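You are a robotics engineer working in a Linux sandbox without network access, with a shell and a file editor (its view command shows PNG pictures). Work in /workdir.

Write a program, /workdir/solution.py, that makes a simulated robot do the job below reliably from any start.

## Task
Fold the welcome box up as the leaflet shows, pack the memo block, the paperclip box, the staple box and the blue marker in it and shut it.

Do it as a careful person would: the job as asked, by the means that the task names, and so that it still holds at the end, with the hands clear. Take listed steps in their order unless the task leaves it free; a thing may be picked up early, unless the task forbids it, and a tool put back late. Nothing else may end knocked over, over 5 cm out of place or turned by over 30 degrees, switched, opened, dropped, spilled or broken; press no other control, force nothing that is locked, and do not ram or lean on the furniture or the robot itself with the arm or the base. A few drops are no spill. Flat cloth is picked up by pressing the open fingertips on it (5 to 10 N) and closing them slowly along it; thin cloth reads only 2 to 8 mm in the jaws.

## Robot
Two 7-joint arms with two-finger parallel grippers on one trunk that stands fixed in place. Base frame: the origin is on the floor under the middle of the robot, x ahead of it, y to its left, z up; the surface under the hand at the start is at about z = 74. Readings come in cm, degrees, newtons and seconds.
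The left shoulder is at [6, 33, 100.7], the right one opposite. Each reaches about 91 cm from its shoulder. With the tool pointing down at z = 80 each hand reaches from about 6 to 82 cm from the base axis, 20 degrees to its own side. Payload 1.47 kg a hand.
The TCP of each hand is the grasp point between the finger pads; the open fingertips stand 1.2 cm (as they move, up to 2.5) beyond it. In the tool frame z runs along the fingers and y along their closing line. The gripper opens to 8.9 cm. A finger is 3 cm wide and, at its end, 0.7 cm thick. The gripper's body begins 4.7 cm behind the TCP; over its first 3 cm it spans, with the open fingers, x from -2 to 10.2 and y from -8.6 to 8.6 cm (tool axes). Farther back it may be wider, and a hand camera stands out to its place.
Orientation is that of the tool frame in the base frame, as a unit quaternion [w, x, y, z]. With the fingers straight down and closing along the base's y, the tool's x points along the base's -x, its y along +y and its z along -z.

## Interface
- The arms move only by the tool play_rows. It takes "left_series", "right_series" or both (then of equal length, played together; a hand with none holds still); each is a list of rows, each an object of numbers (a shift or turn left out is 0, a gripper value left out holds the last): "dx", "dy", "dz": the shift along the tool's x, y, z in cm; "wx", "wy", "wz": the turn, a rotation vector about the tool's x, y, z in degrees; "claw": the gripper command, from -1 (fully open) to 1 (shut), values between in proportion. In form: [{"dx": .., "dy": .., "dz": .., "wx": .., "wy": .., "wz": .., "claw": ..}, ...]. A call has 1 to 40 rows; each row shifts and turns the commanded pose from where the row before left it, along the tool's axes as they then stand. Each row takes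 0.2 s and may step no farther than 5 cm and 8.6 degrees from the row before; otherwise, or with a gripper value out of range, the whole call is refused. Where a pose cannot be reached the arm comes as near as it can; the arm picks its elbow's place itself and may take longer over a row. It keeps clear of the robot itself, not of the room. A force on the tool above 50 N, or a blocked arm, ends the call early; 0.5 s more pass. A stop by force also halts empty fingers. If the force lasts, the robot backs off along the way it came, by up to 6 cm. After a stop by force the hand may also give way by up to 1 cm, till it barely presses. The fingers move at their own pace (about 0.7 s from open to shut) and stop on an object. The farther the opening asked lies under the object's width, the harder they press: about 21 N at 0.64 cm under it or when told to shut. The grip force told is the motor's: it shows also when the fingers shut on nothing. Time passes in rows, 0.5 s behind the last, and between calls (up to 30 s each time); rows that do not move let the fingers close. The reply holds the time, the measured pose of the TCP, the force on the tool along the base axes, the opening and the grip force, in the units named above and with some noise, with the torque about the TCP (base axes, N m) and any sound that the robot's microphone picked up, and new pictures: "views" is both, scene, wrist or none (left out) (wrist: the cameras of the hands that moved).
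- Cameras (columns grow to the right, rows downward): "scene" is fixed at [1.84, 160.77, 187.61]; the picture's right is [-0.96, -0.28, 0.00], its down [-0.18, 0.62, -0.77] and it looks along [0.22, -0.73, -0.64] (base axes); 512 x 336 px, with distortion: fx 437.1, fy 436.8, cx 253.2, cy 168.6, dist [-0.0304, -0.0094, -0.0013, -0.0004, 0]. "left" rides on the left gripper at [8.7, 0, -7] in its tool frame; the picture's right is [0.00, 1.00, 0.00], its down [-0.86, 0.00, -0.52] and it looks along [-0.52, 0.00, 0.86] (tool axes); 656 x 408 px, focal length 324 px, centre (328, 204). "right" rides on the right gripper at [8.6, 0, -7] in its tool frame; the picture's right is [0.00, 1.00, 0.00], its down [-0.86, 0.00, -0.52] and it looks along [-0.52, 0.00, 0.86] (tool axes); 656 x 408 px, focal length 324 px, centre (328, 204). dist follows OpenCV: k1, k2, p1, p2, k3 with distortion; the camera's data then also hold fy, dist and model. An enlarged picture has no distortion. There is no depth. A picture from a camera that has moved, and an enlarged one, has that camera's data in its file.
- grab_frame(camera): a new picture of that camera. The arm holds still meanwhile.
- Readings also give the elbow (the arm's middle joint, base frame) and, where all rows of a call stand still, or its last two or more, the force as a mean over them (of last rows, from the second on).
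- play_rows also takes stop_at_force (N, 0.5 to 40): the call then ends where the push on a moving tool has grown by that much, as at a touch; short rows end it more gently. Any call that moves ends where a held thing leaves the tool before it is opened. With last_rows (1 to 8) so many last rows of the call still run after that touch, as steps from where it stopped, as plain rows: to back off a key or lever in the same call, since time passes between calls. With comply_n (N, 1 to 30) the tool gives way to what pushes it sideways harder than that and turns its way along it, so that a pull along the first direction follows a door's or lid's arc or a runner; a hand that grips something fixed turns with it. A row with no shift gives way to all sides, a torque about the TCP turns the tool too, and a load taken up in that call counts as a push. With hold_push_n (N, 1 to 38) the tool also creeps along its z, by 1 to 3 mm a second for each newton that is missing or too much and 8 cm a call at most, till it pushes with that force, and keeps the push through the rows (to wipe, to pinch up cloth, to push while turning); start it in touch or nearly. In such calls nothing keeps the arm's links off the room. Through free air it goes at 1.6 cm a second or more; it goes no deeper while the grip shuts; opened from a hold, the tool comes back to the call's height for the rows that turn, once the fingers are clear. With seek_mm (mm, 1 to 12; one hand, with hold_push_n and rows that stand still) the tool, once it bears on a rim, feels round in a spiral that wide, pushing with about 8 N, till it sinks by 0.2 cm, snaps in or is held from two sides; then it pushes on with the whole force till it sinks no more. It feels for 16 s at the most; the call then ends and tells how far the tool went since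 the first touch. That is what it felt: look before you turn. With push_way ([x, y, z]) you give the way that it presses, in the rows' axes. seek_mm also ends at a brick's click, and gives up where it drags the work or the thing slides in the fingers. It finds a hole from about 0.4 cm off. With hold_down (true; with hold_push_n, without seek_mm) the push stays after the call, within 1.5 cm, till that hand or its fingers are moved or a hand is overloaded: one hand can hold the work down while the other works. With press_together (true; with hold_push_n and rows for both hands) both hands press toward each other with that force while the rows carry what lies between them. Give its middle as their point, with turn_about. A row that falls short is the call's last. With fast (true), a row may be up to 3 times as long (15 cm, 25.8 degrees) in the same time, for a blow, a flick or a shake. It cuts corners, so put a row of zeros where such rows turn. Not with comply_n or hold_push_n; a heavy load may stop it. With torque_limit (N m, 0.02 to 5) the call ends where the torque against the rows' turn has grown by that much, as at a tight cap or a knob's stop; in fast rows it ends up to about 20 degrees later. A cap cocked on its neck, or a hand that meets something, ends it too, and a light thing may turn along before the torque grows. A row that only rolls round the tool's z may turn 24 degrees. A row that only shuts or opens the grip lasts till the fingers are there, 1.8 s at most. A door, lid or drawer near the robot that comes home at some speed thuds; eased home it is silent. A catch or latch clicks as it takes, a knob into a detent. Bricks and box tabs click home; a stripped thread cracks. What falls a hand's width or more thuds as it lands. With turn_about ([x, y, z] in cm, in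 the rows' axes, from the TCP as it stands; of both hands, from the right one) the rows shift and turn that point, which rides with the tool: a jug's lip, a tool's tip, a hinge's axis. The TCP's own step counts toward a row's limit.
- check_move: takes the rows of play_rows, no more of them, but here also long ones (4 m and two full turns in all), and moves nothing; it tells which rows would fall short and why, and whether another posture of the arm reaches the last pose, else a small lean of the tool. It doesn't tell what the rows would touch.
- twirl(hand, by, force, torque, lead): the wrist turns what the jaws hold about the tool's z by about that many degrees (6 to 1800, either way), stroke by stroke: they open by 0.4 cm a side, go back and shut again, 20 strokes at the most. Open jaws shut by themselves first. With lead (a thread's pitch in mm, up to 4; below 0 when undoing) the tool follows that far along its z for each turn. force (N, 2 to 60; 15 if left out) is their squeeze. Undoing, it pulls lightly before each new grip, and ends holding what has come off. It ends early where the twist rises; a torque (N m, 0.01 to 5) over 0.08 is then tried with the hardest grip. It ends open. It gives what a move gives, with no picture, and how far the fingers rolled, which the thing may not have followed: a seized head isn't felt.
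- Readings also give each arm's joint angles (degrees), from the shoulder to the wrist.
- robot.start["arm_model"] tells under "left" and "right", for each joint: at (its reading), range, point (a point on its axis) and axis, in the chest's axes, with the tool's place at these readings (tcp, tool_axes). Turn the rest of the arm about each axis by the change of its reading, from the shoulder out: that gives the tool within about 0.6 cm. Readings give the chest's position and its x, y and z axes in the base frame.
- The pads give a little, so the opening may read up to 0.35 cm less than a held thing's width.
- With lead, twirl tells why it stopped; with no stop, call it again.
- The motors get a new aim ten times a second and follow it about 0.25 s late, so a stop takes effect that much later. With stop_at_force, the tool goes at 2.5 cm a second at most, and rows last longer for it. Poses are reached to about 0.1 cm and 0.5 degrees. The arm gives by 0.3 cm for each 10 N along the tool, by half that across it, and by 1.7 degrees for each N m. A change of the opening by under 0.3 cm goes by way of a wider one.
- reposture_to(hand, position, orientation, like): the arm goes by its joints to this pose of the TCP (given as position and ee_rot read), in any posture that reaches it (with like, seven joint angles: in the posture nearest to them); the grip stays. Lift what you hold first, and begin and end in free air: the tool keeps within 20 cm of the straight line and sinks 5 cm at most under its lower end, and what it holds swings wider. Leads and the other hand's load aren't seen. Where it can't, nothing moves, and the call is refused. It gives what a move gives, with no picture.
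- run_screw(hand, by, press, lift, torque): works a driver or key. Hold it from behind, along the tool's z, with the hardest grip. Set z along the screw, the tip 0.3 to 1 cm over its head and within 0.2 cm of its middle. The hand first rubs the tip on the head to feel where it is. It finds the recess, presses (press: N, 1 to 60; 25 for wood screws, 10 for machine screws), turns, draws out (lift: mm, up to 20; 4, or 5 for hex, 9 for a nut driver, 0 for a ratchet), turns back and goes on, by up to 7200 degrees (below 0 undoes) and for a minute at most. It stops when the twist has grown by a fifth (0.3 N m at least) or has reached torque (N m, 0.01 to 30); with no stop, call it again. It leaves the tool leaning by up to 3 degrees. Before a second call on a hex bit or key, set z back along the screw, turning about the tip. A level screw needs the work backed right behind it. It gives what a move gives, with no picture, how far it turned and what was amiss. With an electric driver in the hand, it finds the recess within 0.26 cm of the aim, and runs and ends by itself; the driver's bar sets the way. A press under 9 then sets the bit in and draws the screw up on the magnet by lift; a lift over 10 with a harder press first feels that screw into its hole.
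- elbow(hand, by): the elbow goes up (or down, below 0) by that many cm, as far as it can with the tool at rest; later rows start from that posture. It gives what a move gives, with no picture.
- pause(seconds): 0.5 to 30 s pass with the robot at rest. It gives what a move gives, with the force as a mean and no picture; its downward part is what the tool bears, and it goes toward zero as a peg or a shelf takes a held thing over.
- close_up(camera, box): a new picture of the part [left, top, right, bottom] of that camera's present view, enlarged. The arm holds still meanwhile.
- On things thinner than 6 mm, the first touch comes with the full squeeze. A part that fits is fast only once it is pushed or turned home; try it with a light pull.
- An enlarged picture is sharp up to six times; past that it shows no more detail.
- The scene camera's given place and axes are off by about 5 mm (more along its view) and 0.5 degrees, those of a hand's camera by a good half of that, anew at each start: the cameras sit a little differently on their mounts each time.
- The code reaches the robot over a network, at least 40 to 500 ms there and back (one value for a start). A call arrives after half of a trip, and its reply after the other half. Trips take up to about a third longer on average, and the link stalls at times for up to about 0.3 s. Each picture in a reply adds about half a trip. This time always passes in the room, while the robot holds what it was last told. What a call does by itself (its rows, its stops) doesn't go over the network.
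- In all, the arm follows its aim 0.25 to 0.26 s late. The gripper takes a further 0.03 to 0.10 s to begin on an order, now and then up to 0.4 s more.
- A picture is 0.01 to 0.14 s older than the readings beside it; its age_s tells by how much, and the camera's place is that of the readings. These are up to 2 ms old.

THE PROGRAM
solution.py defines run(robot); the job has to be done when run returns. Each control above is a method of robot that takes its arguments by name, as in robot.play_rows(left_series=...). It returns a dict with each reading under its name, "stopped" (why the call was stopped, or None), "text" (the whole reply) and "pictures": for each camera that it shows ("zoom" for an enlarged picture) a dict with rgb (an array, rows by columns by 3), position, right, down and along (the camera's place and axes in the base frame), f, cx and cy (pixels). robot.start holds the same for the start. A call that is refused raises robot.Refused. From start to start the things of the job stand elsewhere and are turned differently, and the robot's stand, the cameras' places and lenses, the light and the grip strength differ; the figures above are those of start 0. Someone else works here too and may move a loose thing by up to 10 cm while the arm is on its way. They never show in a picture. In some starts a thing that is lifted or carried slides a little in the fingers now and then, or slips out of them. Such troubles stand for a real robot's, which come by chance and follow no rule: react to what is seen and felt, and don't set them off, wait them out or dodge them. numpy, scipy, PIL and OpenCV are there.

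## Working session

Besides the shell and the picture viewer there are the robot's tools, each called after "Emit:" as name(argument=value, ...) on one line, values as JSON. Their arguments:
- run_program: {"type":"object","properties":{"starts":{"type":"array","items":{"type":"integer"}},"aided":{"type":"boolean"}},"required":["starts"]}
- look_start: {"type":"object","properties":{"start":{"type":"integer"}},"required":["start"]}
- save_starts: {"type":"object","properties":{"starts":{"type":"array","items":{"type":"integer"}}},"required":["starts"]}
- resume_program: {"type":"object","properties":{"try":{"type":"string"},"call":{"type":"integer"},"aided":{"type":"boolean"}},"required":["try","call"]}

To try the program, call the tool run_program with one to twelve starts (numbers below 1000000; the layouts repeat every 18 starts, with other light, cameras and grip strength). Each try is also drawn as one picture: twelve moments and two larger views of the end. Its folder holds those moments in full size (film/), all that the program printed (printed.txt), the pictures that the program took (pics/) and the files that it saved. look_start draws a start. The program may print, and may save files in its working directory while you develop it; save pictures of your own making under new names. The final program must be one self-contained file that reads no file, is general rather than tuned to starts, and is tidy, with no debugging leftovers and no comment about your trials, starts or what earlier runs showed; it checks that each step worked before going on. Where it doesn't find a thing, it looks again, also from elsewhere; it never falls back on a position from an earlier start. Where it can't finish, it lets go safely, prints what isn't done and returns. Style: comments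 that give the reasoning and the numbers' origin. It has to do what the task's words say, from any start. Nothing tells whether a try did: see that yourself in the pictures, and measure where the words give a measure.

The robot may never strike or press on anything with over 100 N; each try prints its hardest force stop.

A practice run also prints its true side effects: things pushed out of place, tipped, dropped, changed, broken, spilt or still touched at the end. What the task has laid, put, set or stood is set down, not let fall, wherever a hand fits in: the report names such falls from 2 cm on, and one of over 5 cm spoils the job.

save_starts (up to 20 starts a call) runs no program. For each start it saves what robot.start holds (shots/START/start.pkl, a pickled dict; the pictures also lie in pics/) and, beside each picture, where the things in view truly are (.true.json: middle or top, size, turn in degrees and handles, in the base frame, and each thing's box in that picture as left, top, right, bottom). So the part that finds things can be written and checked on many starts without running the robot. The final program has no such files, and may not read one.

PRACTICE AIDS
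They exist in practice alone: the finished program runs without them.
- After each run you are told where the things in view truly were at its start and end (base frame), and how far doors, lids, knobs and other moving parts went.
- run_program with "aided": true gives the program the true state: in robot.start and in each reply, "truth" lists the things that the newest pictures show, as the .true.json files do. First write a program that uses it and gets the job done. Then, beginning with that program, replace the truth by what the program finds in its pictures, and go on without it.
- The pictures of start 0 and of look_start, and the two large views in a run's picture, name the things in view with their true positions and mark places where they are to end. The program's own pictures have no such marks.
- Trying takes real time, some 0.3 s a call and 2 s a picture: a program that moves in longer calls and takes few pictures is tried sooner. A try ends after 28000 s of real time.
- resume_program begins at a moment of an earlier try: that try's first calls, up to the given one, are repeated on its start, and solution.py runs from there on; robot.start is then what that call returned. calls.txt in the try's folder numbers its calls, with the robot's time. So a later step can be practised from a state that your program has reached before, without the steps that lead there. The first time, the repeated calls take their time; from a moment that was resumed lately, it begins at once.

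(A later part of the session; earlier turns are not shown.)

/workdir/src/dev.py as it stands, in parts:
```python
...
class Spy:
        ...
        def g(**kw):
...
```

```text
truly, at the start (base frame, cm): welcome box middle [43.2, 22.4, 74.1], turned -8.0 degrees; memo block middle [48.8, -19.7, 75.3], turned -11.0 degrees; welcome box inside top [43.2, 22.5, 74.3], turned -8.0 degrees; paperclip box middle [40.5, -14.6, 75.4], turned -95.0 degrees; staple box middle [39.8, -22.2, 75.3], turned -102.0 degrees; blue marker middle [57.5, -20.7, 75.3], turned 174.0 degrees; welcome box front wall middle [41.6, 10.7, 74.1], turned to -0.0 degrees (shut 90.0, open 0.0); welcome box wall top middle [41.1, 7.9, 74.1], turned to -0.0 degrees (shut 90.0, open 0.0); welcome box inner wall middle [40.8, 5.1, 74.1], turned to -0.0 degrees (shut 90.0, open 0.0); welcome box right front ear middle [53.6, 9.0, 74.1], turned to -0.0 degrees (shut 90.0, open 0.0); welcome box right side middle [55.3, 20.6, 74.1], turned to 0.0 degrees (shut 90.0, open 0.0); stationery tray middle [48.3, -19.7, 74.7], turned -99.0 degrees; welcome box left front ear middle [29.5, 12.4, 74.1], turned to -0.0 degrees (shut 90.0, open 0.0); welcome box left side middle [31.1, 24.1, 74.1], turned to 0.0 degrees (shut 90.0, open 0.0); blue marker cap middle [57.0, -25.4, 75.3], turned 174.0 degrees; welcome box leaflet middle [70.9, 21.0, 87.3], turned -89.0 degrees
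truly, at the end (base frame, cm): welcome box middle [40.3, 17.9, 74.1], turned 7.0 degrees; welcome box wall top middle [41.4, 9.1, 79.3], turned to 90.4 degrees (shut 90.0, open 0.0); welcome box lid flap middle [41.3, 9.9, 77.3], turned to 87.9 degrees (shut 90.0, open 0.0); welcome box front wall middle [41.4, 8.8, 76.7], turned to 89.4 degrees (shut 90.0, open 0.0); welcome box inner wall middle [41.3, 9.5, 76.7], turned to 88.8 degrees (shut 90.0, open 0.0); welcome box lid middle [40.2, 18.6, 79.4], turned to 91.7 degrees (shut 90.0, open 0.0); welcome box back wall middle [39.2, 27.1, 76.7], turned to 87.6 degrees (shut 90.0, open 0.0); welcome box left side middle [30.7, 16.8, 76.7], turned to 89.5 degrees (shut 90.0, open 0.0); welcome box right side middle [49.9, 19.0, 76.7], turned to 90.1 degrees (shut 90.0, open 0.0); stationery tray middle [48.3, -19.7, 74.7], turned -99.0 degrees; welcome box leaflet middle [70.9, 21.0, 87.3], turned -89.0 degrees
truly, parts that move: welcome box front wall turns from 90 (shut) to 0 (open) degrees: -0 at the start, -0 to 90.6 on the way, 89.4 at the end; welcome box wall top turns from 90 (shut) to 0 (open) degrees: -0 at the start, -0 to 97.8 on the way, 90.4 at the end; welcome box inner wall turns from 90 (shut) to 0 (open) degrees: -0 at the start, -0 to 109.5 on the way, 88.8 at the end; welcome box right front ear turns from 90 (shut) to 0 (open) degrees: -0 at the start, -59.4 to 159.4 on the way, 89.6 at the end; welcome box right side turns from 90 (shut) to 0 (open) degrees: 0 at the start, 0 to 154.9 on the way, 90.1 at the end; welcome box left front ear turns from 90 (shut) to 0 (open) degrees: -0 at the start, -27.9 to 159.6 on the way, 89.6 at the end; welcome box left side turns from 90 (shut) to 0 (open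) degrees: 0 at the start, 0 to 146.8 on the way, 89.5 at the end; welcome box back wall turns from 90 (shut) to 0 (open) degrees: -0 at the start, -0.3 to 90.8 on the way, 87.6 at the end
Trouble: injected.
Trouble: the box isn't where it was.
Trouble: the box isn't where it was.
Trouble: injected.
done

start 30: the program ran to its end; ended at 1002 s after 580 calls; force stops 0; side effects: none; picture: runs/055_start30/film.png
truly, at the start (base frame, cm): welcome box middle [48.9, 20.3, 74.1], turned -8.0 degrees; memo block middle [57.3, -15.0, 75.3], turned -172.0 degrees; welcome box inside top [48.9, 20.5, 74.3], turned -8.0 degrees; paperclip box middle [66.9, -17.1, 75.4], turned 104.0 degrees; staple box middle [65.0, -9.7, 75.3], turned 97.0 degrees; blue marker middle [48.8, -16.9, 75.3], turned 13.0 degrees; welcome box front wall middle [47.3, 8.7, 74.1], turned to -0.0 degrees (shut 90.0, open 0.0); welcome box left side middle [36.8, 21.9, 74.1], turned to 0.0 degrees (shut 90.0, open 0.0); welcome box left front ear middle [35.2, 10.3, 74.1], turned to -0.0 degrees (shut 90.0, open 0.0); welcome box wall top middle [47.0, 5.8, 74.1], turned to -0.0 degrees (shut 90.0, open 0.0); blue marker cap middle [47.8, -12.2, 75.3], turned 13.0 degrees; welcome box inner wall middle [46.6, 3.0, 74.1], turned to -0.0 degrees (shut 90.0, open 0.0); welcome box back wall middle [50.4, 31.9, 74.1], turned to -0.0 degrees (shut 90.0, open 0.0); welcome box right side middle [61.0, 18.7, 74.1], turned to 0.0 degrees (shut 90.0, open 0.0); welcome box left back ear middle [38.3, 33.5, 74.1], turned to 0.0 degrees (shut 90.0, open 0.0); welcome box right front ear middle [59.4, 7.0, 74.1], turned to -0.0 degrees (shut 90.0, open 0.0)
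truly, at the end (base frame, cm): welcome box wall top middle [48.5, 11.2, 79.2], turned to 91.5 degrees (shut 90.0, open 0.0); welcome box lid flap middle [48.4, 12.0, 77.5], turned to 88.2 degrees (shut 90.0, open 0.0); welcome box front wall middle [48.5, 10.9, 76.7], turned to 89.4 degrees (shut 90.0, open 0.0); welcome box lid middle [47.3, 20.7, 79.4], turned to 91.3 degrees (shut 90.0, open 0.0); welcome box back wall middle [46.3, 29.2, 76.7], turned to 87.5 degrees (shut 90.0, open 0.0); welcome box left lid wing middle [38.5, 19.3, 77.5], turned to 98.3 degrees (shut 90.0, open 0.0); stationery tray middle [57.8, -14.9, 74.7], turned 100.0 degrees; welcome box left side middle [37.8, 18.8, 76.7], turned to 89.5 degrees (shut 90.0, open 0.0); welcome box right side middle [57.0, 21.1, 76.7], turned to 90.1 degrees (shut 90.0, open 0.0); welcome box leaflet middle [75.1, 23.2, 87.3], turned -94.0 degrees
truly, parts that move: welcome box front wall turns from 90 (shut) to 0 (open) degrees: -0 at the start, -0 to 90.7 on the way, 89.4 at the end; welcome box left side turns from 90 (shut) to 0 (open) degrees: 0 at the start, 0 to 146.7 on the way, 89.5 at the end; welcome box left front ear turns from 90 (shut) to 0 (open) degrees: -0 at the start, -27.9 to 160.5 on the way, 89.6 at the end; welcome box wall top turns from 90 (shut) to 0 (open) degrees: -0 at the start, -0 to 97.8 on the way, 91.5 at the end; welcome box inner wall turns from 90 (shut) to 0 (open) degrees: -0 at the start, -0 to 109.2 on the way, 87.7 at the end; welcome box back wall turns from 90 (shut) to 0 (open) degrees: -0 at the start, -0.4 to 90.7 on the way, 87.5 at the end; welcome box right side turns from 90 (shut) to 0 (open) degrees: 0 at the start, 0 to 154.3 on the way, 90.1 at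 the end; welcome box left back ear turns from 90 (shut) to 0 (open) degrees: 0 at the start, -27.9 to 160.5 on the way, 89.4 at the end
Trouble: injected.
Trouble: injected.
Trouble: injected.
Trouble: the lid isn't down.
done

start 32: the program ran to its end; ended at 1211 s after 595 calls; force stops 0; side effects: none; picture: runs/055_start32/film.png
truly, at the start (base frame, cm): welcome box middle [45.5, 22.4, 74.1], turned -11.0 degrees; memo block middle [44.7, -31.7, 75.3], turned 103.0 degrees; welcome box inside top [45.5, 22.6, 74.3], turned -11.0 degrees; paperclip box middle [43.3, -41.3, 75.4], turned 19.0 degrees; staple box middle [50.6, -38.9, 75.3], turned 12.0 degrees; blue marker middle [42.1, -23.3, 75.3], turned -73.0 degrees; stationery tray middle [44.9, -32.1, 74.7], turned 15.0 degrees; blue marker cap middle [46.7, -21.9, 75.3], turned -73.0 degrees; blue plug middle [63.3, -42.8, 74.6], turned 0.0 degrees; welcome box inner wall middle [42.2, 5.3, 74.1], turned to -0.0 degrees (shut 90.0, open 0.0); welcome box wall top middle [42.8, 8.0, 74.1], turned to -0.0 degrees (shut 90.0, open 0.0); welcome box front wall middle [43.3, 10.9, 74.1], turned to -0.0 degrees (shut 90.0, open 0.0); red plug middle [55.5, -51.8, 74.6], turned 0.0 degrees; welcome box left front ear middle [31.3, 13.1, 74.1], turned to -0.0 degrees (shut 90.0, open 0.0); yellow plug middle [59.4, -53.6, 74.6], turned 0.0 degrees; black plug middle [67.2, -46.8, 74.6], turned 0.0 degrees
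truly, at the end (base frame, cm): welcome box middle [44.0, 20.7, 74.1], turned 17.0 degrees; welcome box wall top middle [46.7, 12.3, 79.3], turned to 89.9 degrees (shut 90.0, open 0.0); welcome box lid flap middle [46.4, 13.0, 77.2], turned to 87.5 degrees (shut 90.0, open 0.0); welcome box front wall middle [46.8, 11.9, 76.7], turned to 89.4 degrees (shut 90.0, open 0.0); welcome box inner wall middle [46.6, 12.6, 76.7], turned to 89.3 degrees (shut 90.0, open 0.0); welcome box lid middle [43.8, 21.4, 79.3], turned to 92.1 degrees (shut 90.0, open 0.0); welcome box back wall middle [41.3, 29.6, 76.7], turned to 87.5 degrees (shut 90.0, open 0.0); welcome box left lid wing middle [35.4, 18.4, 77.3], turned to 97.8 degrees (shut 90.0, open 0.0); welcome box left side middle [34.8, 17.8, 76.7], turned to 89.8 degrees (shut 90.0, open 0.0); welcome box right side middle [53.2, 23.6, 76.7], turned to 90.3 degrees (shut 90.0, open 0.0); welcome box leaflet middle [77.8, 9.9, 87.3], turned -80.0 degrees
truly, parts that move: welcome box inner wall turns from 90 (shut) to 0 (open) degrees: -0 at the start, -0 to 109.4 on the way, 89.3 at the end; welcome box wall top turns from 90 (shut) to 0 (open) degrees: -0 at the start, -0 to 98.4 on the way, 89.9 at the end; welcome box front wall turns from 90 (shut) to 0 (open) degrees: -0 at the start, -0 to 90.7 on the way, 89.4 at the end; welcome box left front ear turns from 90 (shut) to 0 (open) degrees: -0 at the start, -30.4 to 160.4 on the way, 89.6 at the end; welcome box right front ear turns from 90 (shut) to 0 (open) degrees: -0 at the start, -56.8 to 157.6 on the way, 89.6 at the end; welcome box left side turns from 90 (shut) to 0 (open) degrees: 0 at the start, 0 to 147.3 on the way, 89.8 at the end; welcome box right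 side turns from 90 (shut) to 0 (open) degrees: 0 at the start, 0 to 154.2 on the way, 90.3 at the end; welcome box back wall turns from 90 (shut) to 0 (open) degrees: -0 at the start, -0.3 to 90.8 on the way, 87.5 at the end
Trouble: injected.
Trouble: injected.
done

start 33: the program ran to its end; ended at 1160 s after 534 calls; force stops 0; side effects: none; picture: runs/055_start33/film.png
truly, at the start (base frame, cm): welcome box middle [56.7, 21.8, 74.1], turned 1.0 degrees; memo block middle [61.3, -23.2, 75.3], turned -45.0 degrees; welcome box inside top [56.7, 22.0, 74.3], turned 1.0 degrees; paperclip box middle [57.4, -14.2, 75.4], turned -129.0 degrees; staple box middle [52.5, -20.1, 75.3], turned -136.0 degrees; blue marker middle [68.0, -28.9, 75.3], turned 139.0 degrees; welcome box left front ear middle [44.8, 9.7, 74.1], turned to -0.0 degrees (shut 90.0, open 0.0); welcome box left side middle [44.5, 21.5, 74.1], turned to 0.0 degrees (shut 90.0, open 0.0); welcome box front wall middle [57.0, 10.1, 74.1], turned to -0.0 degrees (shut 90.0, open 0.0); blue marker cap middle [64.8, -32.5, 75.3], turned 139.0 degrees; welcome box wall top middle [57.1, 7.2, 74.1], turned to -0.0 degrees (shut 90.0, open 0.0); stationery tray middle [61.0, -22.8, 74.7], turned -133.0 degrees; welcome box inner wall middle [57.2, 4.3, 74.1], turned to -0.0 degrees (shut 90.0, open 0.0); blue plug middle [68.3, -42.8, 74.6], turned 0.0 degrees; welcome box left back ear middle [44.3, 33.2, 74.1], turned to 0.0 degrees (shut 90.0, open 0.0); welcome box right front ear middle [69.2, 10.3, 74.1], turned to -0.0 degrees (shut 90.0, open 0.0)
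truly, at the end (base frame, cm): welcome box wall top middle [55.6, 3.2, 79.3], turned to 83.7 degrees (shut 90.0, open 0.0); welcome box lid flap middle [55.5, 4.0, 77.5], turned to 88.1 degrees (shut 90.0, open 0.0); welcome box front wall middle [55.6, 2.9, 76.7], turned to 89.5 degrees (shut 90.0, open 0.0); welcome box inner wall middle [55.5, 3.6, 76.8], turned to 95.5 degrees (shut 90.0, open 0.0); welcome box back wall middle [53.4, 21.2, 76.7], turned to 87.5 degrees (shut 90.0, open 0.0); welcome box lid middle [54.4, 12.7, 79.4], turned to 91.4 degrees (shut 90.0, open 0.0); stationery tray middle [61.0, -22.8, 74.7], turned -133.0 degrees; welcome box left lid wing middle [45.3, 11.2, 77.4], turned to 87.9 degrees (shut 90.0, open 0.0); welcome box left side middle [44.9, 10.9, 76.7], turned to 89.7 degrees (shut 90.0, open 0.0); welcome box right side middle [64.1, 13.2, 76.7], turned to 90.2 degrees (shut 90.0, open 0.0); welcome box leaflet middle [82.9, 21.5, 87.3], turned -83.0 degrees
truly, parts that move: welcome box left front ear turns from 90 (shut) to 0 (open) degrees: -0 at the start, -27.9 to 159.8 on the way, 89.6 at the end; welcome box left side turns from 90 (shut) to 0 (open) degrees: 0 at the start, 0 to 146.4 on the way, 89.7 at the end; welcome box front wall turns from 90 (shut) to 0 (open) degrees: -0 at the start, -0 to 90.7 on the way, 89.5 at the end; welcome box wall top turns from 90 (shut) to 0 (open) degrees: -0 at the start, -0 to 97.2 on the way, 83.7 at the end; welcome box inner wall turns from 90 (shut) to 0 (open) degrees: -0 at the start, -0 to 100.2 on the way, 95.5 at the end; welcome box left back ear turns from 90 (shut) to 0 (open) degrees: 0 at the start, -27.9 to 160.1 on the way, 89.5 at the end; welcome box right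 front ear turns from 90 (shut) to 0 (open) degrees: -0 at the start, -53.4 to 159.8 on the way, 89.6 at the end; welcome box back wall turns from 90 (shut) to 0 (open) degrees: -0 at the start, -0.3 to 90.8 on the way, 87.5 at the end
done

start 26: the program ran to its end; ended at 365 s after 230 calls; force stops 0; side effects: none; picture: runs/055_start26/film.png
truly, at the start (base frame, cm): welcome box middle [38.3, 21.5, 74.1], turned -20.0 degrees; memo block middle [34.6, -21.5, 75.3], turned -128.0 degrees; welcome box inside top [38.3, 21.6, 74.3], turned -20.0 degrees; paperclip box middle [42.9, -16.4, 75.4], turned 148.0 degrees; staple box middle [36.4, -12.4, 75.3], turned 141.0 degrees; blue marker middle [29.8, -28.8, 75.3], turned 57.0 degrees; welcome box front wall middle [34.3, 10.4, 74.1], turned to -0.0 degrees (shut 90.0, open 0.0); welcome box wall top middle [33.3, 7.7, 74.1], turned to -0.0 degrees (shut 90.0, open 0.0); stationery tray middle [34.8, -21.1, 74.7], turned 144.0 degrees; welcome box inner wall middle [32.3, 5.1, 74.1], turned to -0.0 degrees (shut 90.0, open 0.0); welcome box right front ear middle [45.8, 6.3, 74.1], turned to -0.0 degrees (shut 90.0, open 0.0); blue marker cap middle [25.8, -26.2, 75.3], turned 57.0 degrees; welcome box right side middle [49.8, 17.3, 74.1], turned to 0.0 degrees (shut 90.0, open 0.0); welcome box left front ear middle [22.8, 14.6, 74.1], turned to -0.0 degrees (shut 90.0, open 0.0); welcome box left side middle [26.8, 25.6, 74.1], turned to 0.0 degrees (shut 90.0, open 0.0); blue plug middle [53.3, -37.8, 74.6], turned 0.0 degrees
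truly, at the end (base frame, cm): welcome box middle [42.1, 31.0, 74.1], turned -18.0 degrees; memo block middle [34.6, -21.5, 75.3], turned -128.0 degrees; welcome box inside top [42.1, 31.1, 74.3], turned -18.0 degrees; paperclip box middle [42.9, -16.4, 75.4], turned 148.0 degrees; staple box middle [36.4, -12.4, 75.3], turned 141.0 degrees; blue marker middle [29.8, -28.8, 75.3], turned 57.0 degrees; welcome box lid middle [49.1, 52.8, 74.2], turned to -0.0 degrees (shut 90.0, open 0.0); welcome box inner wall middle [36.7, 14.4, 74.2], turned to 0.2 degrees (shut 90.0, open 0.0); welcome box lid flap middle [52.4, 63.0, 74.1], turned to 0.0 degrees (shut 90.0, open 0.0); welcome box wall top middle [37.6, 17.1, 74.2], turned to -0.2 degrees (shut 90.0, open 0.0); welcome box front wall middle [38.5, 19.8, 74.2], turned to 0.1 degrees (shut 90.0, open 0.0); welcome box right front ear middle [49.8, 17.0, 76.7], turned to -44.3 degrees (shut 90.0, open 0.0); welcome box left lid wing middle [38.6, 56.6, 74.2], turned to 0.1 degrees (shut 90.0, open 0.0); welcome box right lid wing middle [59.9, 49.7, 74.2], turned to 0.1 degrees (shut 90.0, open 0.0); welcome box left front ear middle [26.8, 23.5, 74.2], turned to 0.2 degrees (shut 90.0, open 0.0); welcome box back wall middle [45.7, 42.1, 74.2], turned to 0.0 degrees (shut 90.0, open 0.0)
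truly, parts that move: welcome box front wall turns from 90 (shut) to 0 (open) degrees: -0 at the start, -0 to 0.2 on the way, 0.1 at the end; welcome box wall top turns from 90 (shut) to 0 (open) degrees: -0 at the start, -0.2 to -0 on the way, -0.2 at the end; welcome box inner wall turns from 90 (shut) to 0 (open) degrees: -0 at the start, -0 to 0.2 on the way, 0.2 at the end; welcome box right front ear turns from 90 (shut) to 0 (open) degrees: -0 at the start, -77.8 to -0 on the way, -44.3 at the end; welcome box right side turns from 90 (shut) to 0 (open) degrees: 0 at the start, 0 to 160.7 on the way, 90.1 at the end; welcome box left front ear turns from 90 (shut) to 0 (open) degrees: -0 at the start, -0 to 0.2 on the way, 0.2 at the end; welcome box left side turns from 90 (shut) to 0 (open) degrees: 0 at the start, 0 to 0.2 on the way, 0.2 at the end; welcome box back wall turns from 90 (shut) to 0 (open) degrees: -0 at the start, -0 to 0.2 on the way, 0 at the end
Trouble: the right arm can't reach its work.
Trouble: the fingers missed the far side's edge.
Trouble: the box isn't where it was.
Trouble: the right arm can't reach its work.
Trouble: the right arm can't reach its work.
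Trouble: the right arm can't reach its work.
Not done: fold the side walls

start 7: the program ran to its end; ended at 1328 s after 589 calls; force stops 0; side effects: none; picture: runs/055_start7/film.png
truly, at the start (base frame, cm): welcome box middle [49.1, 7.3, 74.1], turned 17.0 degrees; memo block middle [44.2, -32.7, 75.3], turned -52.0 degrees; welcome box inside top [49.1, 7.5, 74.3], turned 17.0 degrees; paperclip box middle [41.3, -23.3, 75.4], turned -136.0 degrees; staple box middle [35.8, -28.6, 75.3], turned -143.0 degrees; blue marker middle [50.1, -39.1, 75.3], turned 132.0 degrees; stationery tray middle [43.9, -32.3, 74.7], turned -140.0 degrees; blue marker cap middle [46.6, -42.3, 75.3], turned 133.0 degrees; welcome box front wall middle [52.5, -3.9, 74.1], turned to -0.0 degrees (shut 90.0, open 0.0); welcome box left side middle [37.4, 3.9, 74.1], turned to 0.0 degrees (shut 90.0, open 0.0); welcome box left front ear middle [40.8, -7.4, 74.1], turned to -0.0 degrees (shut 90.0, open 0.0); welcome box wall top middle [53.3, -6.7, 74.1], turned to -0.0 degrees (shut 90.0, open 0.0); welcome box inner wall middle [54.1, -9.4, 74.1], turned to -0.0 degrees (shut 90.0, open 0.0); welcome box back wall middle [45.8, 18.6, 74.1], turned to -0.0 degrees (shut 90.0, open 0.0); blue plug middle [58.3, -52.8, 74.6], turned 0.0 degrees; welcome box right side middle [60.8, 10.8, 74.1], turned to 0.0 degrees (shut 90.0, open 0.0)
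truly, at the end (base frame, cm): welcome box back wall middle [44.2, 29.2, 76.7], turned to 87.5 degrees (shut 90.0, open 0.0); welcome box lid middle [45.5, 20.7, 79.4], turned to 91.7 degrees (shut 90.0, open 0.0); welcome box wall top middle [47.0, 11.3, 79.3], turned to 84.4 degrees (shut 90.0, open 0.0); welcome box leaflet middle [75.4, 7.1, 87.3], turned -81.0 degrees; welcome box front wall middle [47.0, 10.9, 76.7], turned to 89.5 degrees (shut 90.0, open 0.0); welcome box lid flap middle [46.9, 12.1, 77.4], turned to 87.9 degrees (shut 90.0, open 0.0); welcome box right side middle [55.2, 21.5, 76.7], turned to 90.2 degrees (shut 90.0, open 0.0); stationery tray middle [43.9, -32.3, 74.7], turned -140.0 degrees; welcome box left lid wing middle [36.7, 19.0, 77.4], turned to 96.8 degrees (shut 90.0, open 0.0); welcome box left side middle [36.1, 18.6, 76.7], turned to 89.4 degrees (shut 90.0, open 0.0)
truly, parts that move: welcome box front wall turns from 90 (shut) to 0 (open) degrees: -0 at the start, -0 to 90.6 on the way, 89.5 at the end; welcome box left side turns from 90 (shut) to 0 (open) degrees: 0 at the start, 0 to 146.7 on the way, 89.4 at the end; welcome box left front ear turns from 90 (shut) to 0 (open) degrees: -0 at the start, -27.9 to 161.7 on the way, 89.6 at the end; welcome box wall top turns from 90 (shut) to 0 (open) degrees: -0 at the start, -0 to 98 on the way, 84.4 at the end; welcome box inner wall turns from 90 (shut) to 0 (open) degrees: -0 at the start, -0 to 99.1 on the way, 94.7 at the end; welcome box back wall turns from 90 (shut) to 0 (open) degrees: -0 at the start, -0 to 90.8 on the way, 87.5 at the end; welcome box right side turns from 90 (shut) to 0 (open) degrees: 0 at the start, 0 to 153.5 on the way, 90.2 at the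 end; welcome box right front ear turns from 90 (shut) to 0 (open) degrees: -0 at the start, -54.5 to 161.4 on the way, 89.6 at the end
Trouble: the box isn't where it was.
Trouble: the box is nowhere to be seen.
Trouble: the box is nowhere to be seen.
Trouble: the box is nowhere to be seen.
Trouble: the box is nowhere to be seen.
Trouble: the box is nowhere to be seen.
Not done: shut the box

start 52: the program ran to its end; ended at 750 s after 472 calls; force stops 0; side effects: none; picture: runs/055_start52/film.png
truly, at the start (base frame, cm): welcome box middle [51.0, 27.9, 74.1], turned 1.0 degrees; memo block middle [44.6, -19.8, 75.3], turned -98.0 degrees; welcome box inside top [51.0, 28.0, 74.3], turned 1.0 degrees; paperclip box middle [49.4, -11.2, 75.4], turned 178.0 degrees; staple box middle [41.7, -10.9, 75.3], turned 171.0 degrees; blue marker middle [44.1, -28.5, 75.3], turned 86.0 degrees; stationery tray middle [44.7, -19.3, 74.7], turned 174.0 degrees; blue marker cap middle [39.3, -28.2, 75.3], turned 87.0 degrees; welcome box left side middle [38.8, 27.7, 74.1], turned to 0.0 degrees (shut 90.0, open 0.0); welcome box front wall middle [51.2, 16.1, 74.1], turned to -0.0 degrees (shut 90.0, open 0.0); welcome box left front ear middle [39.0, 16.0, 74.1], turned to -0.0 degrees (shut 90.0, open 0.0); blue plug middle [63.3, -32.8, 74.6], turned 0.0 degrees; welcome box back wall middle [50.8, 39.6, 74.1], turned to -0.0 degrees (shut 90.0, open 0.0); welcome box wall top middle [51.2, 13.3, 74.1], turned to -0.0 degrees (shut 90.0, open 0.0); welcome box left back ear middle [38.6, 39.4, 74.1], turned to 0.0 degrees (shut 90.0, open 0.0); red plug middle [55.5, -41.8, 74.6], turned 0.0 degrees
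truly, at the end (base frame, cm): welcome box middle [47.1, 29.0, 74.2], turned -4.0 degrees; memo block middle [44.6, -19.8, 75.3], turned -98.0 degrees; welcome box inside top [47.1, 29.2, 74.3], turned -4.0 degrees; paperclip box middle [49.4, -11.2, 75.4], turned 178.0 degrees; staple box middle [41.7, -10.9, 75.3], turned 171.0 degrees; blue marker middle [44.1, -28.5, 75.3], turned 86.0 degrees; welcome box inner wall middle [46.0, 13.6, 78.9], turned to 0.2 degrees (shut 90.0, open 0.0); welcome box wall top middle [46.1, 15.1, 76.5], turned to 34.2 degrees (shut 90.0, open 0.0); welcome box lid middle [48.6, 51.9, 74.1], turned to 0.1 degrees (shut 90.0, open 0.0); welcome box left front ear middle [39.6, 20.8, 76.9], turned to 91.6 degrees (shut 90.0, open 0.0); welcome box lid flap middle [49.4, 62.6, 74.2], turned to 0.0 degrees (shut 90.0, open 0.0); welcome box front wall middle [46.3, 17.6, 75.2], turned to 23.7 degrees (shut 90.0, open 0.0); welcome box right lid wing middle [59.8, 51.5, 74.2], turned to 0.2 degrees (shut 90.0, open 0.0); welcome box left lid wing middle [37.5, 53.0, 74.2], turned to 0.0 degrees (shut 90.0, open 0.0); welcome box right front ear middle [53.2, 19.8, 76.8], turned to 89.7 degrees (shut 90.0, open 0.0); welcome box right back ear middle [54.5, 37.3, 76.8], turned to 91.2 degrees (shut 90.0, open 0.0)
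truly, parts that move: welcome box left side turns from 90 (shut) to 0 (open) degrees: 0 at the start, 0 to 146.6 on the way, 86.6 at the end; welcome box front wall turns from 90 (shut) to 0 (open) degrees: -0 at the start, -0 to 90.7 on the way, 23.7 at the end; welcome box left front ear turns from 90 (shut) to 0 (open) degrees: -0 at the start, -27.9 to 160.9 on the way, 91.6 at the end; welcome box back wall turns from 90 (shut) to 0 (open) degrees: -0 at the start, -0.7 to 0.2 on the way, -0.1 at the end; welcome box wall top turns from 90 (shut) to 0 (open) degrees: -0 at the start, -0 to 75.1 on the way, 34.2 at the end; welcome box left back ear turns from 90 (shut) to 0 (open) degrees: 0 at the start, -27.9 to 160.3 on the way, 91.1 at the end; welcome box inner wall turns from 90 (shut) to 0 (open) degrees: -0 at the start, -0.5 to 12.3 on the way, 0.2 at the end; welcome box right side turns from 90 (shut) to 0 (open) degrees: 0 at the start, 0 to 153.6 on the way, 88.7 at the end
Trouble: the box isn't where it was.
Trouble: injected.
Trouble: the fingers missed the inner wall.
Trouble: the fingers missed the inner wall.
Trouble: the box isn't where it was.
Trouble: the fingers missed the front wall.
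Trouble: the fingers missed the front wall.
Trouble: the fingers missed the front wall.
Trouble: the fingers missed the front wall.
Trouble: the fingers missed the front wall.
Trouble: the fingers missed the front wall.
Not done: raise the back wall

start 39: the program ran to its end; ended at 1276 s after 781 calls; force stops 0; side effects: pack clips was dropped, not set down; paperclip box was let fall 7 cm into its place; picture: runs/055_start39/film.png
truly, at the start (base frame, cm): welcome box middle [40.0, 8.8, 74.1], turned 13.0 degrees; memo block middle [46.4, -31.4, 75.3], turned -114.0 degrees; welcome box inside top [40.0, 8.9, 74.3], turned 13.0 degrees; paperclip box middle [53.3, -24.5, 75.4], turned 162.0 degrees; staple box middle [46.1, -22.1, 75.3], turned 155.0 degrees; blue marker middle [43.5, -39.7, 75.3], turned 71.0 degrees; welcome box front wall middle [42.7, -2.7, 74.1], turned to -0.0 degrees (shut 90.0, open 0.0); welcome box right front ear middle [54.5, 0.1, 74.1], turned to -0.0 degrees (shut 90.0, open 0.0); welcome box right side middle [51.9, 11.5, 74.1], turned to 0.0 degrees (shut 90.0, open 0.0); welcome box wall top middle [43.3, -5.5, 74.1], turned to -0.0 degrees (shut 90.0, open 0.0); welcome box inner wall middle [44.0, -8.2, 74.1], turned to -0.0 degrees (shut 90.0, open 0.0); welcome box leaflet middle [67.3, 15.6, 87.3], turned -89.0 degrees; welcome box left front ear middle [30.8, -5.4, 74.1], turned to -0.0 degrees (shut 90.0, open 0.0); welcome box left side middle [28.1, 6.0, 74.1], turned to 0.0 degrees (shut 90.0, open 0.0); welcome box back wall middle [37.3, 20.2, 74.1], turned to -0.0 degrees (shut 90.0, open 0.0); welcome box right back ear middle [49.2, 22.9, 74.1], turned to 0.0 degrees (shut 90.0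, open 0.0)
truly, at the end (base frame, cm): welcome box middle [36.2, 22.4, 74.1], turned 10.0 degrees; welcome box wall top middle [37.7, 13.6, 79.3], turned to 89.3 degrees (shut 90.0, open 0.0); welcome box lid flap middle [37.6, 14.4, 77.7], turned to 88.8 degrees (shut 90.0, open 0.0); welcome box front wall middle [37.8, 13.3, 76.7], turned to 89.4 degrees (shut 90.0, open 0.0); welcome box lid middle [36.1, 23.1, 79.5], turned to 90.5 degrees (shut 90.0, open 0.0); welcome box left lid wing middle [27.3, 21.1, 77.6], turned to 96.0 degrees (shut 90.0, open 0.0); welcome box left side middle [26.7, 20.7, 76.7], turned to 89.8 degrees (shut 90.0, open 0.0); welcome box right side middle [45.7, 24.0, 76.7], turned to 90.5 degrees (shut 90.0, open 0.0); welcome box back wall middle [34.6, 31.5, 76.7], turned to 87.5 degrees (shut 90.0, open 0.0); welcome box leaflet middle [67.3, 15.6, 87.3], turned -89.0 degrees
truly, parts that move: welcome box front wall turns from 90 (shut) to 0 (open) degrees: -0 at the start, -0 to 90.6 on the way, 89.4 at the end; welcome box right front ear turns from 90 (shut) to 0 (open) degrees: -0 at the start, -55.2 to 159.8 on the way, 89.6 at the end; welcome box right side turns from 90 (shut) to 0 (open) degrees: 0 at the start, 0 to 153.7 on the way, 90.5 at the end; welcome box wall top turns from 90 (shut) to 0 (open) degrees: -0 at the start, -0 to 97.4 on the way, 89.3 at the end; welcome box inner wall turns from 90 (shut) to 0 (open) degrees: -0 at the start, -0 to 110 on the way, 89.9 at the end; welcome box left front ear turns from 90 (shut) to 0 (open) degrees: -0 at the start, -27.9 to 159.6 on the way, 89.6 at the end; welcome box left side turns from 90 (shut) to 0 (open) degrees: 0 at the start, 0 to 146.6 on the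 way, 89.8 at the end; welcome box back wall turns from 90 (shut) to 0 (open) degrees: -0 at the start, -0.1 to 90.8 on the way, 87.5 at the end
Trouble: injected.
Trouble: injected.
Trouble: the fingers missed the inner wall.
Trouble: the tabs haven't clicked home.
Trouble: the box isn't where it was.
Trouble: the box isn't where it was.
Trouble: the box isn't where it was.
Trouble: the box isn't where it was.
Trouble: the box isn't where it was.
Trouble: the box isn't where it was.
Not done: shut the box

start 42: the program ran to its end; ended at 855 s after 476 calls; force stops 0; side effects: none; picture: runs/055_start42/film.png
truly, at the start (base frame, cm): welcome box middle [45.5, 6.1, 74.1], turned 15.0 degrees; memo block middle [51.8, -34.4, 75.3], turned -83.0 degrees; welcome box inside top [45.5, 6.2, 74.3], turned 15.0 degrees; paperclip box middle [54.1, -24.9, 75.4], turned -167.0 degrees; staple box middle [46.7, -26.6, 75.3], turned -174.0 degrees; blue marker middle [53.6, -43.0, 75.3], turned 102.0 degrees; blue marker cap middle [48.9, -43.9, 75.3], turned 102.0 degrees; stationery tray middle [51.7, -33.9, 74.7], turned -171.0 degrees; welcome box front wall middle [48.6, -5.3, 74.1], turned to -0.0 degrees (shut 90.0, open 0.0); blue plug middle [58.3, -52.8, 74.6], turned 0.0 degrees; welcome box wall top middle [49.3, -8.0, 74.1], turned to -0.0 degrees (shut 90.0, open 0.0); welcome box left side middle [33.7, 2.9, 74.1], turned to 0.0 degrees (shut 90.0, open 0.0); welcome box right side middle [57.3, 9.2, 74.1], turned to 0.0 degrees (shut 90.0, open 0.0); welcome box inner wall middle [50.0, -10.8, 74.1], turned to -0.0 degrees (shut 90.0, open 0.0); welcome box left front ear middle [36.8, -8.4, 74.1], turned to -0.0 degrees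 (shut 90.0, open 0.0); welcome box right front ear middle [60.4, -2.1, 74.1], turned to -0.0 degrees (shut 90.0, open 0.0)
truly, at the end (base frame, cm): welcome box middle [40.9, 21.0, 74.1], turned 16.0 degrees; welcome box wall top middle [43.4, 12.4, 79.3], turned to 83.2 degrees (shut 90.0, open 0.0); welcome box lid flap middle [43.1, 13.2, 77.4], turned to 87.9 degrees (shut 90.0, open 0.0); welcome box front wall middle [43.5, 12.1, 76.7], turned to 89.5 degrees (shut 90.0, open 0.0); welcome box inner wall middle [43.3, 12.8, 76.8], turned to 95.9 degrees (shut 90.0, open 0.0); welcome box lid middle [40.7, 21.6, 79.4], turned to 91.7 degrees (shut 90.0, open 0.0); welcome box back wall middle [38.4, 29.9, 76.7], turned to 87.5 degrees (shut 90.0, open 0.0); welcome box left side middle [31.6, 18.3, 76.7], turned to 89.7 degrees (shut 90.0, open 0.0); welcome box right side middle [50.2, 23.6, 76.7], turned to 89.9 degrees (shut 90.0, open 0.0); welcome box leaflet middle [74.7, -1.5, 87.3], turned -87.0 degrees
truly, parts that move: welcome box front wall turns from 90 (shut) to 0 (open) degrees: -0 at the start, -0 to 90.7 on the way, 89.5 at the end; welcome box wall top turns from 90 (shut) to 0 (open) degrees: -0 at the start, -0 to 97.9 on the way, 83.2 at the end; welcome box left side turns from 90 (shut) to 0 (open) degrees: 0 at the start, 0 to 146.7 on the way, 89.7 at the end; welcome box right side turns from 90 (shut) to 0 (open) degrees: 0 at the start, 0 to 147.4 on the way, 89.9 at the end; welcome box inner wall turns from 90 (shut) to 0 (open) degrees: -0 at the start, -0 to 100.5 on the way, 95.9 at the end; welcome box left front ear turns from 90 (shut) to 0 (open) degrees: -0 at the start, -27.9 to 161.9 on the way, 89.6 at the end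; welcome box right front ear turns from 90 (shut) to 0 (open) degrees: -0 at the start, -30.5 to 158 on the way, 89.6 at the end; welcome box back wall turns from 90 (shut) to 0 (open) degrees: -0 at the start, -0.3 to 90.7 on the way, 87.5 at the end
done
```

```bash
cd /workdir; cat > g.sh <<'E'
# g.sh RUNGLOB : troubles only
for d in runs/$1*; do echo "== $d"; grep -E 'TROUBLE|REJECTED|GAVE|DONE|   check|short|   !|refused|INJECT|Error' $d/out.txt | sed -E 's/ +/ /g' | sed -E "s/'//g; s/, require\]/]/" | cut -c1-${2:-190} | head -${3:-14}; done
E
sh g.sh 055
```

```text
== runs/055_start19
INJECT 51 swing_up p + ahead []
TROUBLE 51 injected | [fold_sides, fold_side, swing_up, move, g]
146 hop<bring<steady 676:0.94/410:0.62 err[ 0.16 -0.08] 0.0 NS=99(88) NFE=-25(-13) NBE=-25(-13) REJECTED
TROUBLE 146 the box isnt where it was | [fold_ears, steady, bring, hop, see]
162 go<hop<bring 712:0.91/665:0.94/409:0.61 err[ 0.06 -0.12] -0.1 NS=100(88) NFE=-24(-13) NBE=-23(-13) REJECTED
TROUBLE 162 the box isnt where it was | [fold_ears, steady, bring, hop, go, see]
INJECT 381 fold_wing np.linspace(50, 163 weak
INJECT 550 tuck right, off, []
TROUBLE 550 injected | [tuck, move, g]
TROUBLE 562 the lid isnt down | [shut]
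DONE 613 1991
== runs/055_start20
INJECT 51 fold_side pose(150 []
TROUBLE 51 injected | [fold_sides, fold_side, move, g]
 * 53 ow 4: the arm would meet the other arm; short by 1.6 cm and 0.0 degrees) right joints allow a turn about the tools z of
 * 54 ow 1: the arm would meet the other arm; short by 2.9 cm and 0.0 degrees) right joints allow a turn about the tools z of
 * 83 ow 3: the arm would meet the other arm; short by 0.4 cm and 2.0 degrees) right joints allow a turn about the tools z of
TROUBLE 83 the right arm was stopped | [fold_sides, fold_side, swing_up, move]
 * 85 ow 1: the arm would meet the other arm; short by 1.5 cm and 0.0 degrees) right joints allow a turn about the tools z of
 * 86 ow 1: the arm would meet the other arm; short by 2.5 cm and 0.0 degrees) right joints allow a turn about the tools z of
 * 114 ow 3: the arm would meet the other arm; short by 0.4 cm and 2.0 degrees) right joints allow a turn about the tools z of
TROUBLE 114 the right arm was stopped | [fold_sides, fold_side, swing_up, move]
 * 116 ow 1: the arm would meet the other arm; short by 1.4 cm and 0.0 degrees) right joints allow a turn about the tools z of
 * 117 ow 1: the arm would meet the other arm; short by 3.0 cm and 0.0 degrees) right joints allow a turn about the tools z of
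 * 145 ow 3: the arm would meet the other arm; short by 0.4 cm and 2.0 degrees) right joints allow a turn about the tools z of
TROUBLE 145 the right arm was stopped | [fold_sides, fold_side, swing_up, move]
== runs/055_start22
INJECT 96 fold_side rest(14) []
TROUBLE 96 injected | [fold_sides, fold_side, rest, g]
 ! 240 stopped in row 6 (right hand): the force on the tool passed its limit at 50 N (the readings are from after the stop); the commanded pose is now the me
TROUBLE 240 the right arm was stopped | [fold_front, latch_front, press, move]
 ! 281 stopped in row 6 (right hand): the force on the tool passed its limit at 50 N (the readings are from after the stop); the commanded pose is now the me
TROUBLE 281 the right arm was stopped | [fold_front, latch_front, press, move]
 ! 323 stopped in row 5 (right hand): the force on the tool passed its limit at 50 N (the readings are from after the stop); the commanded pose is now the me
TROUBLE 323 the right arm was stopped | [fold_front, latch_front, press, move]
TROUBLE 380 the tabs havent clicked home | [fold_front, latch_front]
 * 384 nt 4 at its end (1 is at the shoulder); short by 4.1 cm and 1.0 degrees) right joints allow a turn about the tools z of
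TROUBLE 431 the tabs havent clicked home | [fold_front, latch_front]
 ! 473 stopped in row 5 (right hand): the force on the tool passed its limit at 50 N (the readings are from after the stop); the commanded pose is now the me
TROUBLE 473 the right arm was stopped | [fold_front, latch_front, press, move]
GAVE UP
== runs/055_start23
INJECT 136 fold_ear 0.15 - tight []
TROUBLE 136 injected | [fold_ears, fold_ear, move, g]
167 go<fold_ear<fold_ears 740:0.80/372:0.54 err[0. 0.01] -0.3 NS=99(79) NFE=-25(-13) NBE=67(68) REJECTED
TROUBLE 167 the box isnt where it was | [fold_ears, fold_ear, go, see]
198 go<fold_ear<fold_ears 327:0.80/377:0.61 err[0.18 0.04] 0.1 NS=99(79) NFE=-27(-13) NBE=67(68) REJECTED
TROUBLE 198 the box isnt where it was | [fold_ears, fold_ear, go, see]
INJECT 344 raise_back self.leave(holder) []
TROUBLE 344 injected | [raise_back, leave, lift, shift, move, g]
INJECT 526 pack self.swing moved
528 follow<pack<pack_all 974:0.38 err[-0.05 5.35] 3.1 BW=39(35) REJECTED
DONE 625 2067
== runs/055_start26
 check 44 right hand would fall short: row 3 (row 3: the arm would meet the other arm; short by 0.8 cm and 8.0 degrees; another posture of the arm reaches the last pose)
TROUBLE 44 the right arm cant reach its work | [fold_sides, fold_side, go, travel]
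TROUBLE 75 the fingers missed the far sides edge | [fold_sides, fold_side, swing_up]
118 check<fold_side<fold_sides 295:0.33 err[ 0.49 -0.25] 2.4 FS=110(160) FFE=-25(-78) FBE=-23(-78) REJECTED
TROUBLE 118 the box isnt where it was | [fold_sides, fold_side, check, see]
 check 156 right hand would fall short: row 3 (row 3: the arm would meet the other arm; short by 0.5 cm and 6.0 degrees; another posture of the arm reaches the last pose)
TROUBLE 156 the right arm cant reach its work | [fold_sides, fold_side, go, travel]
 check 191 right hand would fall short: row 3 (row 3: the arm would meet the other arm; short by 0.8 cm and 8.0 degrees; another posture of the arm reaches the last pose)
TROUBLE 191 the right arm cant reach its work | [fold_sides, fold_side, go, travel]
 check 226 right hand would fall short: row 3 (row 3: the arm would meet the other arm; short by 0.8 cm and 8.0 degrees; another posture of the arm reaches the last pose)
TROUBLE 226 the right arm cant reach its work | [fold_sides, fold_side, go, travel]
GAVE UP
== runs/055_start30
INJECT 200 swing_up p + ahead []
TROUBLE 200 injected | [fold_front, raise_front, swing_up, move, g]
INJECT 407 fold_flap rest(8) []
TROUBLE 407 injected | [fold_flap, rest, g]
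INJECT 548 tuck lid_pose(7.9) []
TROUBLE 548 injected | [tuck, move, g]
TROUBLE 561 the lid isnt down | [shut]
DONE 580 1799
== runs/055_start32
INJECT 194 raise_front rest(5) []
TROUBLE 194 injected | [fold_front, raise_front, rest, g]
INJECT 276 raise_back push=-8 []
TROUBLE 276 injected | [raise_back, move, g]
INJECT 537 pack raised(place, 2.5) misplace
DONE 595 2001
== runs/055_start33
INJECT 356 fold_wing np.linspace(50, 163 weakblind
DONE 534 1968
== runs/055_start39
INJECT 179 fold_ear 0.15 - tight []
TROUBLE 179 injected | [fold_ears, fold_ear, move, g]
INJECT 258 latch_front jaws(3.1, 1.2) []
TROUBLE 258 injected | [fold_front, latch_front, move, g]
TROUBLE 294 the fingers missed the inner wall | [fold_front, latch_front, pinch]
TROUBLE 343 the tabs havent clicked home | [fold_front, latch_front]
INJECT 573 pack self.swing drop
671 shut 359:0.35/909:0.53 err[-0.35 0.61] 0.0 lid=8(90) flap=73(89) nwing=102(96) fwing=103(99) REJECTED
TROUBLE 671 the box isnt where it was | [shut, see]
675 survey 408:0.43/499:0.76 err[-0.34 0.45] -0.5 BW=42(88) lid=21(90) flap=73(89) nwing=8(96) fwing=43(99) REJECTED
689 go<hop<bring 942:0.58/83:0.37/605:0.52 err[-0.07 0.12] -0.2 FW=95(89) BW=44(88) lid=62(90) flap=73(89) nwing=82(96) fwing=91(99) REJECTED
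TROUBLE 689 the box isnt where it was | [shut, fold_wing, steady, bring, hop, go, see]
697 survey 400:0.48/621:0.66 err[-0.29 0.14] 0.2 BW=42(88) lid=18(90) flap=73(89) nwing=7(96) REJECTED
711 go<hop<bring 1019:0.55/85:0.36/545:0.54 err[0.02 0.4 ] -0.3 BW=44(88) lid=63(90) flap=73(89) nwing=83(96) fwing=43(99) REJECTED
== runs/055_start42
DONE 476 1604
== runs/055_start52
INJECT 117 fold_ear self.go( moved
121 go<fold_ear<fold_ears 600:0.45/270:0.39 err[-1.13 5.82] 8.0 REJECTED
TROUBLE 121 the box isnt where it was | [fold_ears, fold_ear, go, see]
INJECT 248 roll_front (105, 120 []
TROUBLE 248 injected | [fold_front, roll_front, move, g]
TROUBLE 285 the fingers missed the inner wall | [fold_front, latch_front, pinch]
TROUBLE 323 the fingers missed the inner wall | [fold_front, latch_front, pinch]
355 go<fold_front 519:0.85/258:0.59 err[ 0.03 -0.15] -0.1 FW=52(51) WT=110(38) IW=40(1) REJECTED
TROUBLE 355 the box isnt where it was | [fold_front, go, see]
TROUBLE 378 the fingers missed the front wall | [raise_back, take_flap, pinch]
TROUBLE 396 the fingers missed the front wall | [raise_back, take_flap, pinch]
TROUBLE 414 the fingers missed the front wall | [raise_back, take_flap, pinch]
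TROUBLE 432 the fingers missed the front wall | [raise_back, take_flap, pinch]
TROUBLE 450 the fingers missed the front wall | [raise_back, take_flap, pinch]
== runs/055_start7
509 shut 578:0.42/767:0.57 err[-0.12 0.54] 0.0 WT=94(84) IW=87(95) BW=42(88) lid=6(92) flap=75(88) nwing=118(97) REJECTED
TROUBLE 509 the box isnt where it was | [shut, see]
513 survey 410:0.51/654:0.58 err[-0.16 0.75] -0.3 WT=93(84) IW=87(95) BW=42(88) lid=16(92) flap=75(88) nwing=107(97) REJECTED
517 survey 827:0.56/643:0.70 err[-0.14 0.69] 0.5 WT=92(84) IW=86(95) BW=42(88) lid=14(92) flap=75(88) nwing=102(97) fwing=100(100) REJECTED
521 survey 100:0.26/835:0.59 err[-0.11 0.25] -0.4 WT=93(84) IW=87(95) BW=42(88) lid=37(92) flap=74(88) nwing=111(97) fwing=44(100) REJECTED
525 survey 389:0.41/721:0.57 err[0.47 0.71] 0.2 WT=93(84) IW=87(95) BW=42(88) lid=26(92) flap=75(88) nwing=73(97) fwing=101(100) REJECTED
TROUBLE 525 the box is nowhere to be seen | [survey]
529 survey 396:0.52/637:0.60 err[-0.17 0.76] -0.4 WT=93(84) IW=87(95) BW=42(88) lid=16(92) flap=75(88) nwing=105(97) fwing=108(100) REJECTED
533 survey 843:0.56/652:0.70 err[-0.14 0.7 ] 0.1 WT=92(84) IW=86(95) BW=42(88) lid=14(92) flap=75(88) nwing=98(97) fwing=100(100) REJECTED
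537 survey 131:0.24/835:0.60 err[-0.08 0.23] -0.6 WT=93(84) IW=87(95) BW=41(88) lid=37(92) flap=75(88) nwing=111(97) fwing=50(100) REJECTED
541 survey 359:0.43/721:0.58 err[0.48 0.72] 0.1 WT=93(84) IW=87(95) BW=42(88) lid=26(92) flap=75(88) nwing=70(97) fwing=101(100) REJECTED
TROUBLE 541 the box is nowhere to be seen | [survey]
545 survey 402:0.53/639:0.60 err[-0.16 0.71] -0.5 WT=93(84) IW=87(95) BW=42(88) lid=16(92) flap=75(88) nwing=102(97) fwing=108(100) REJECTED
549 survey 848:0.57/645:0.70 err[-0.14 0.69] 0.2 WT=92(84) IW=86(95) BW=42(88) lid=14(92) flap=75(88) nwing=98(97) fwing=100(100) REJECTED
```

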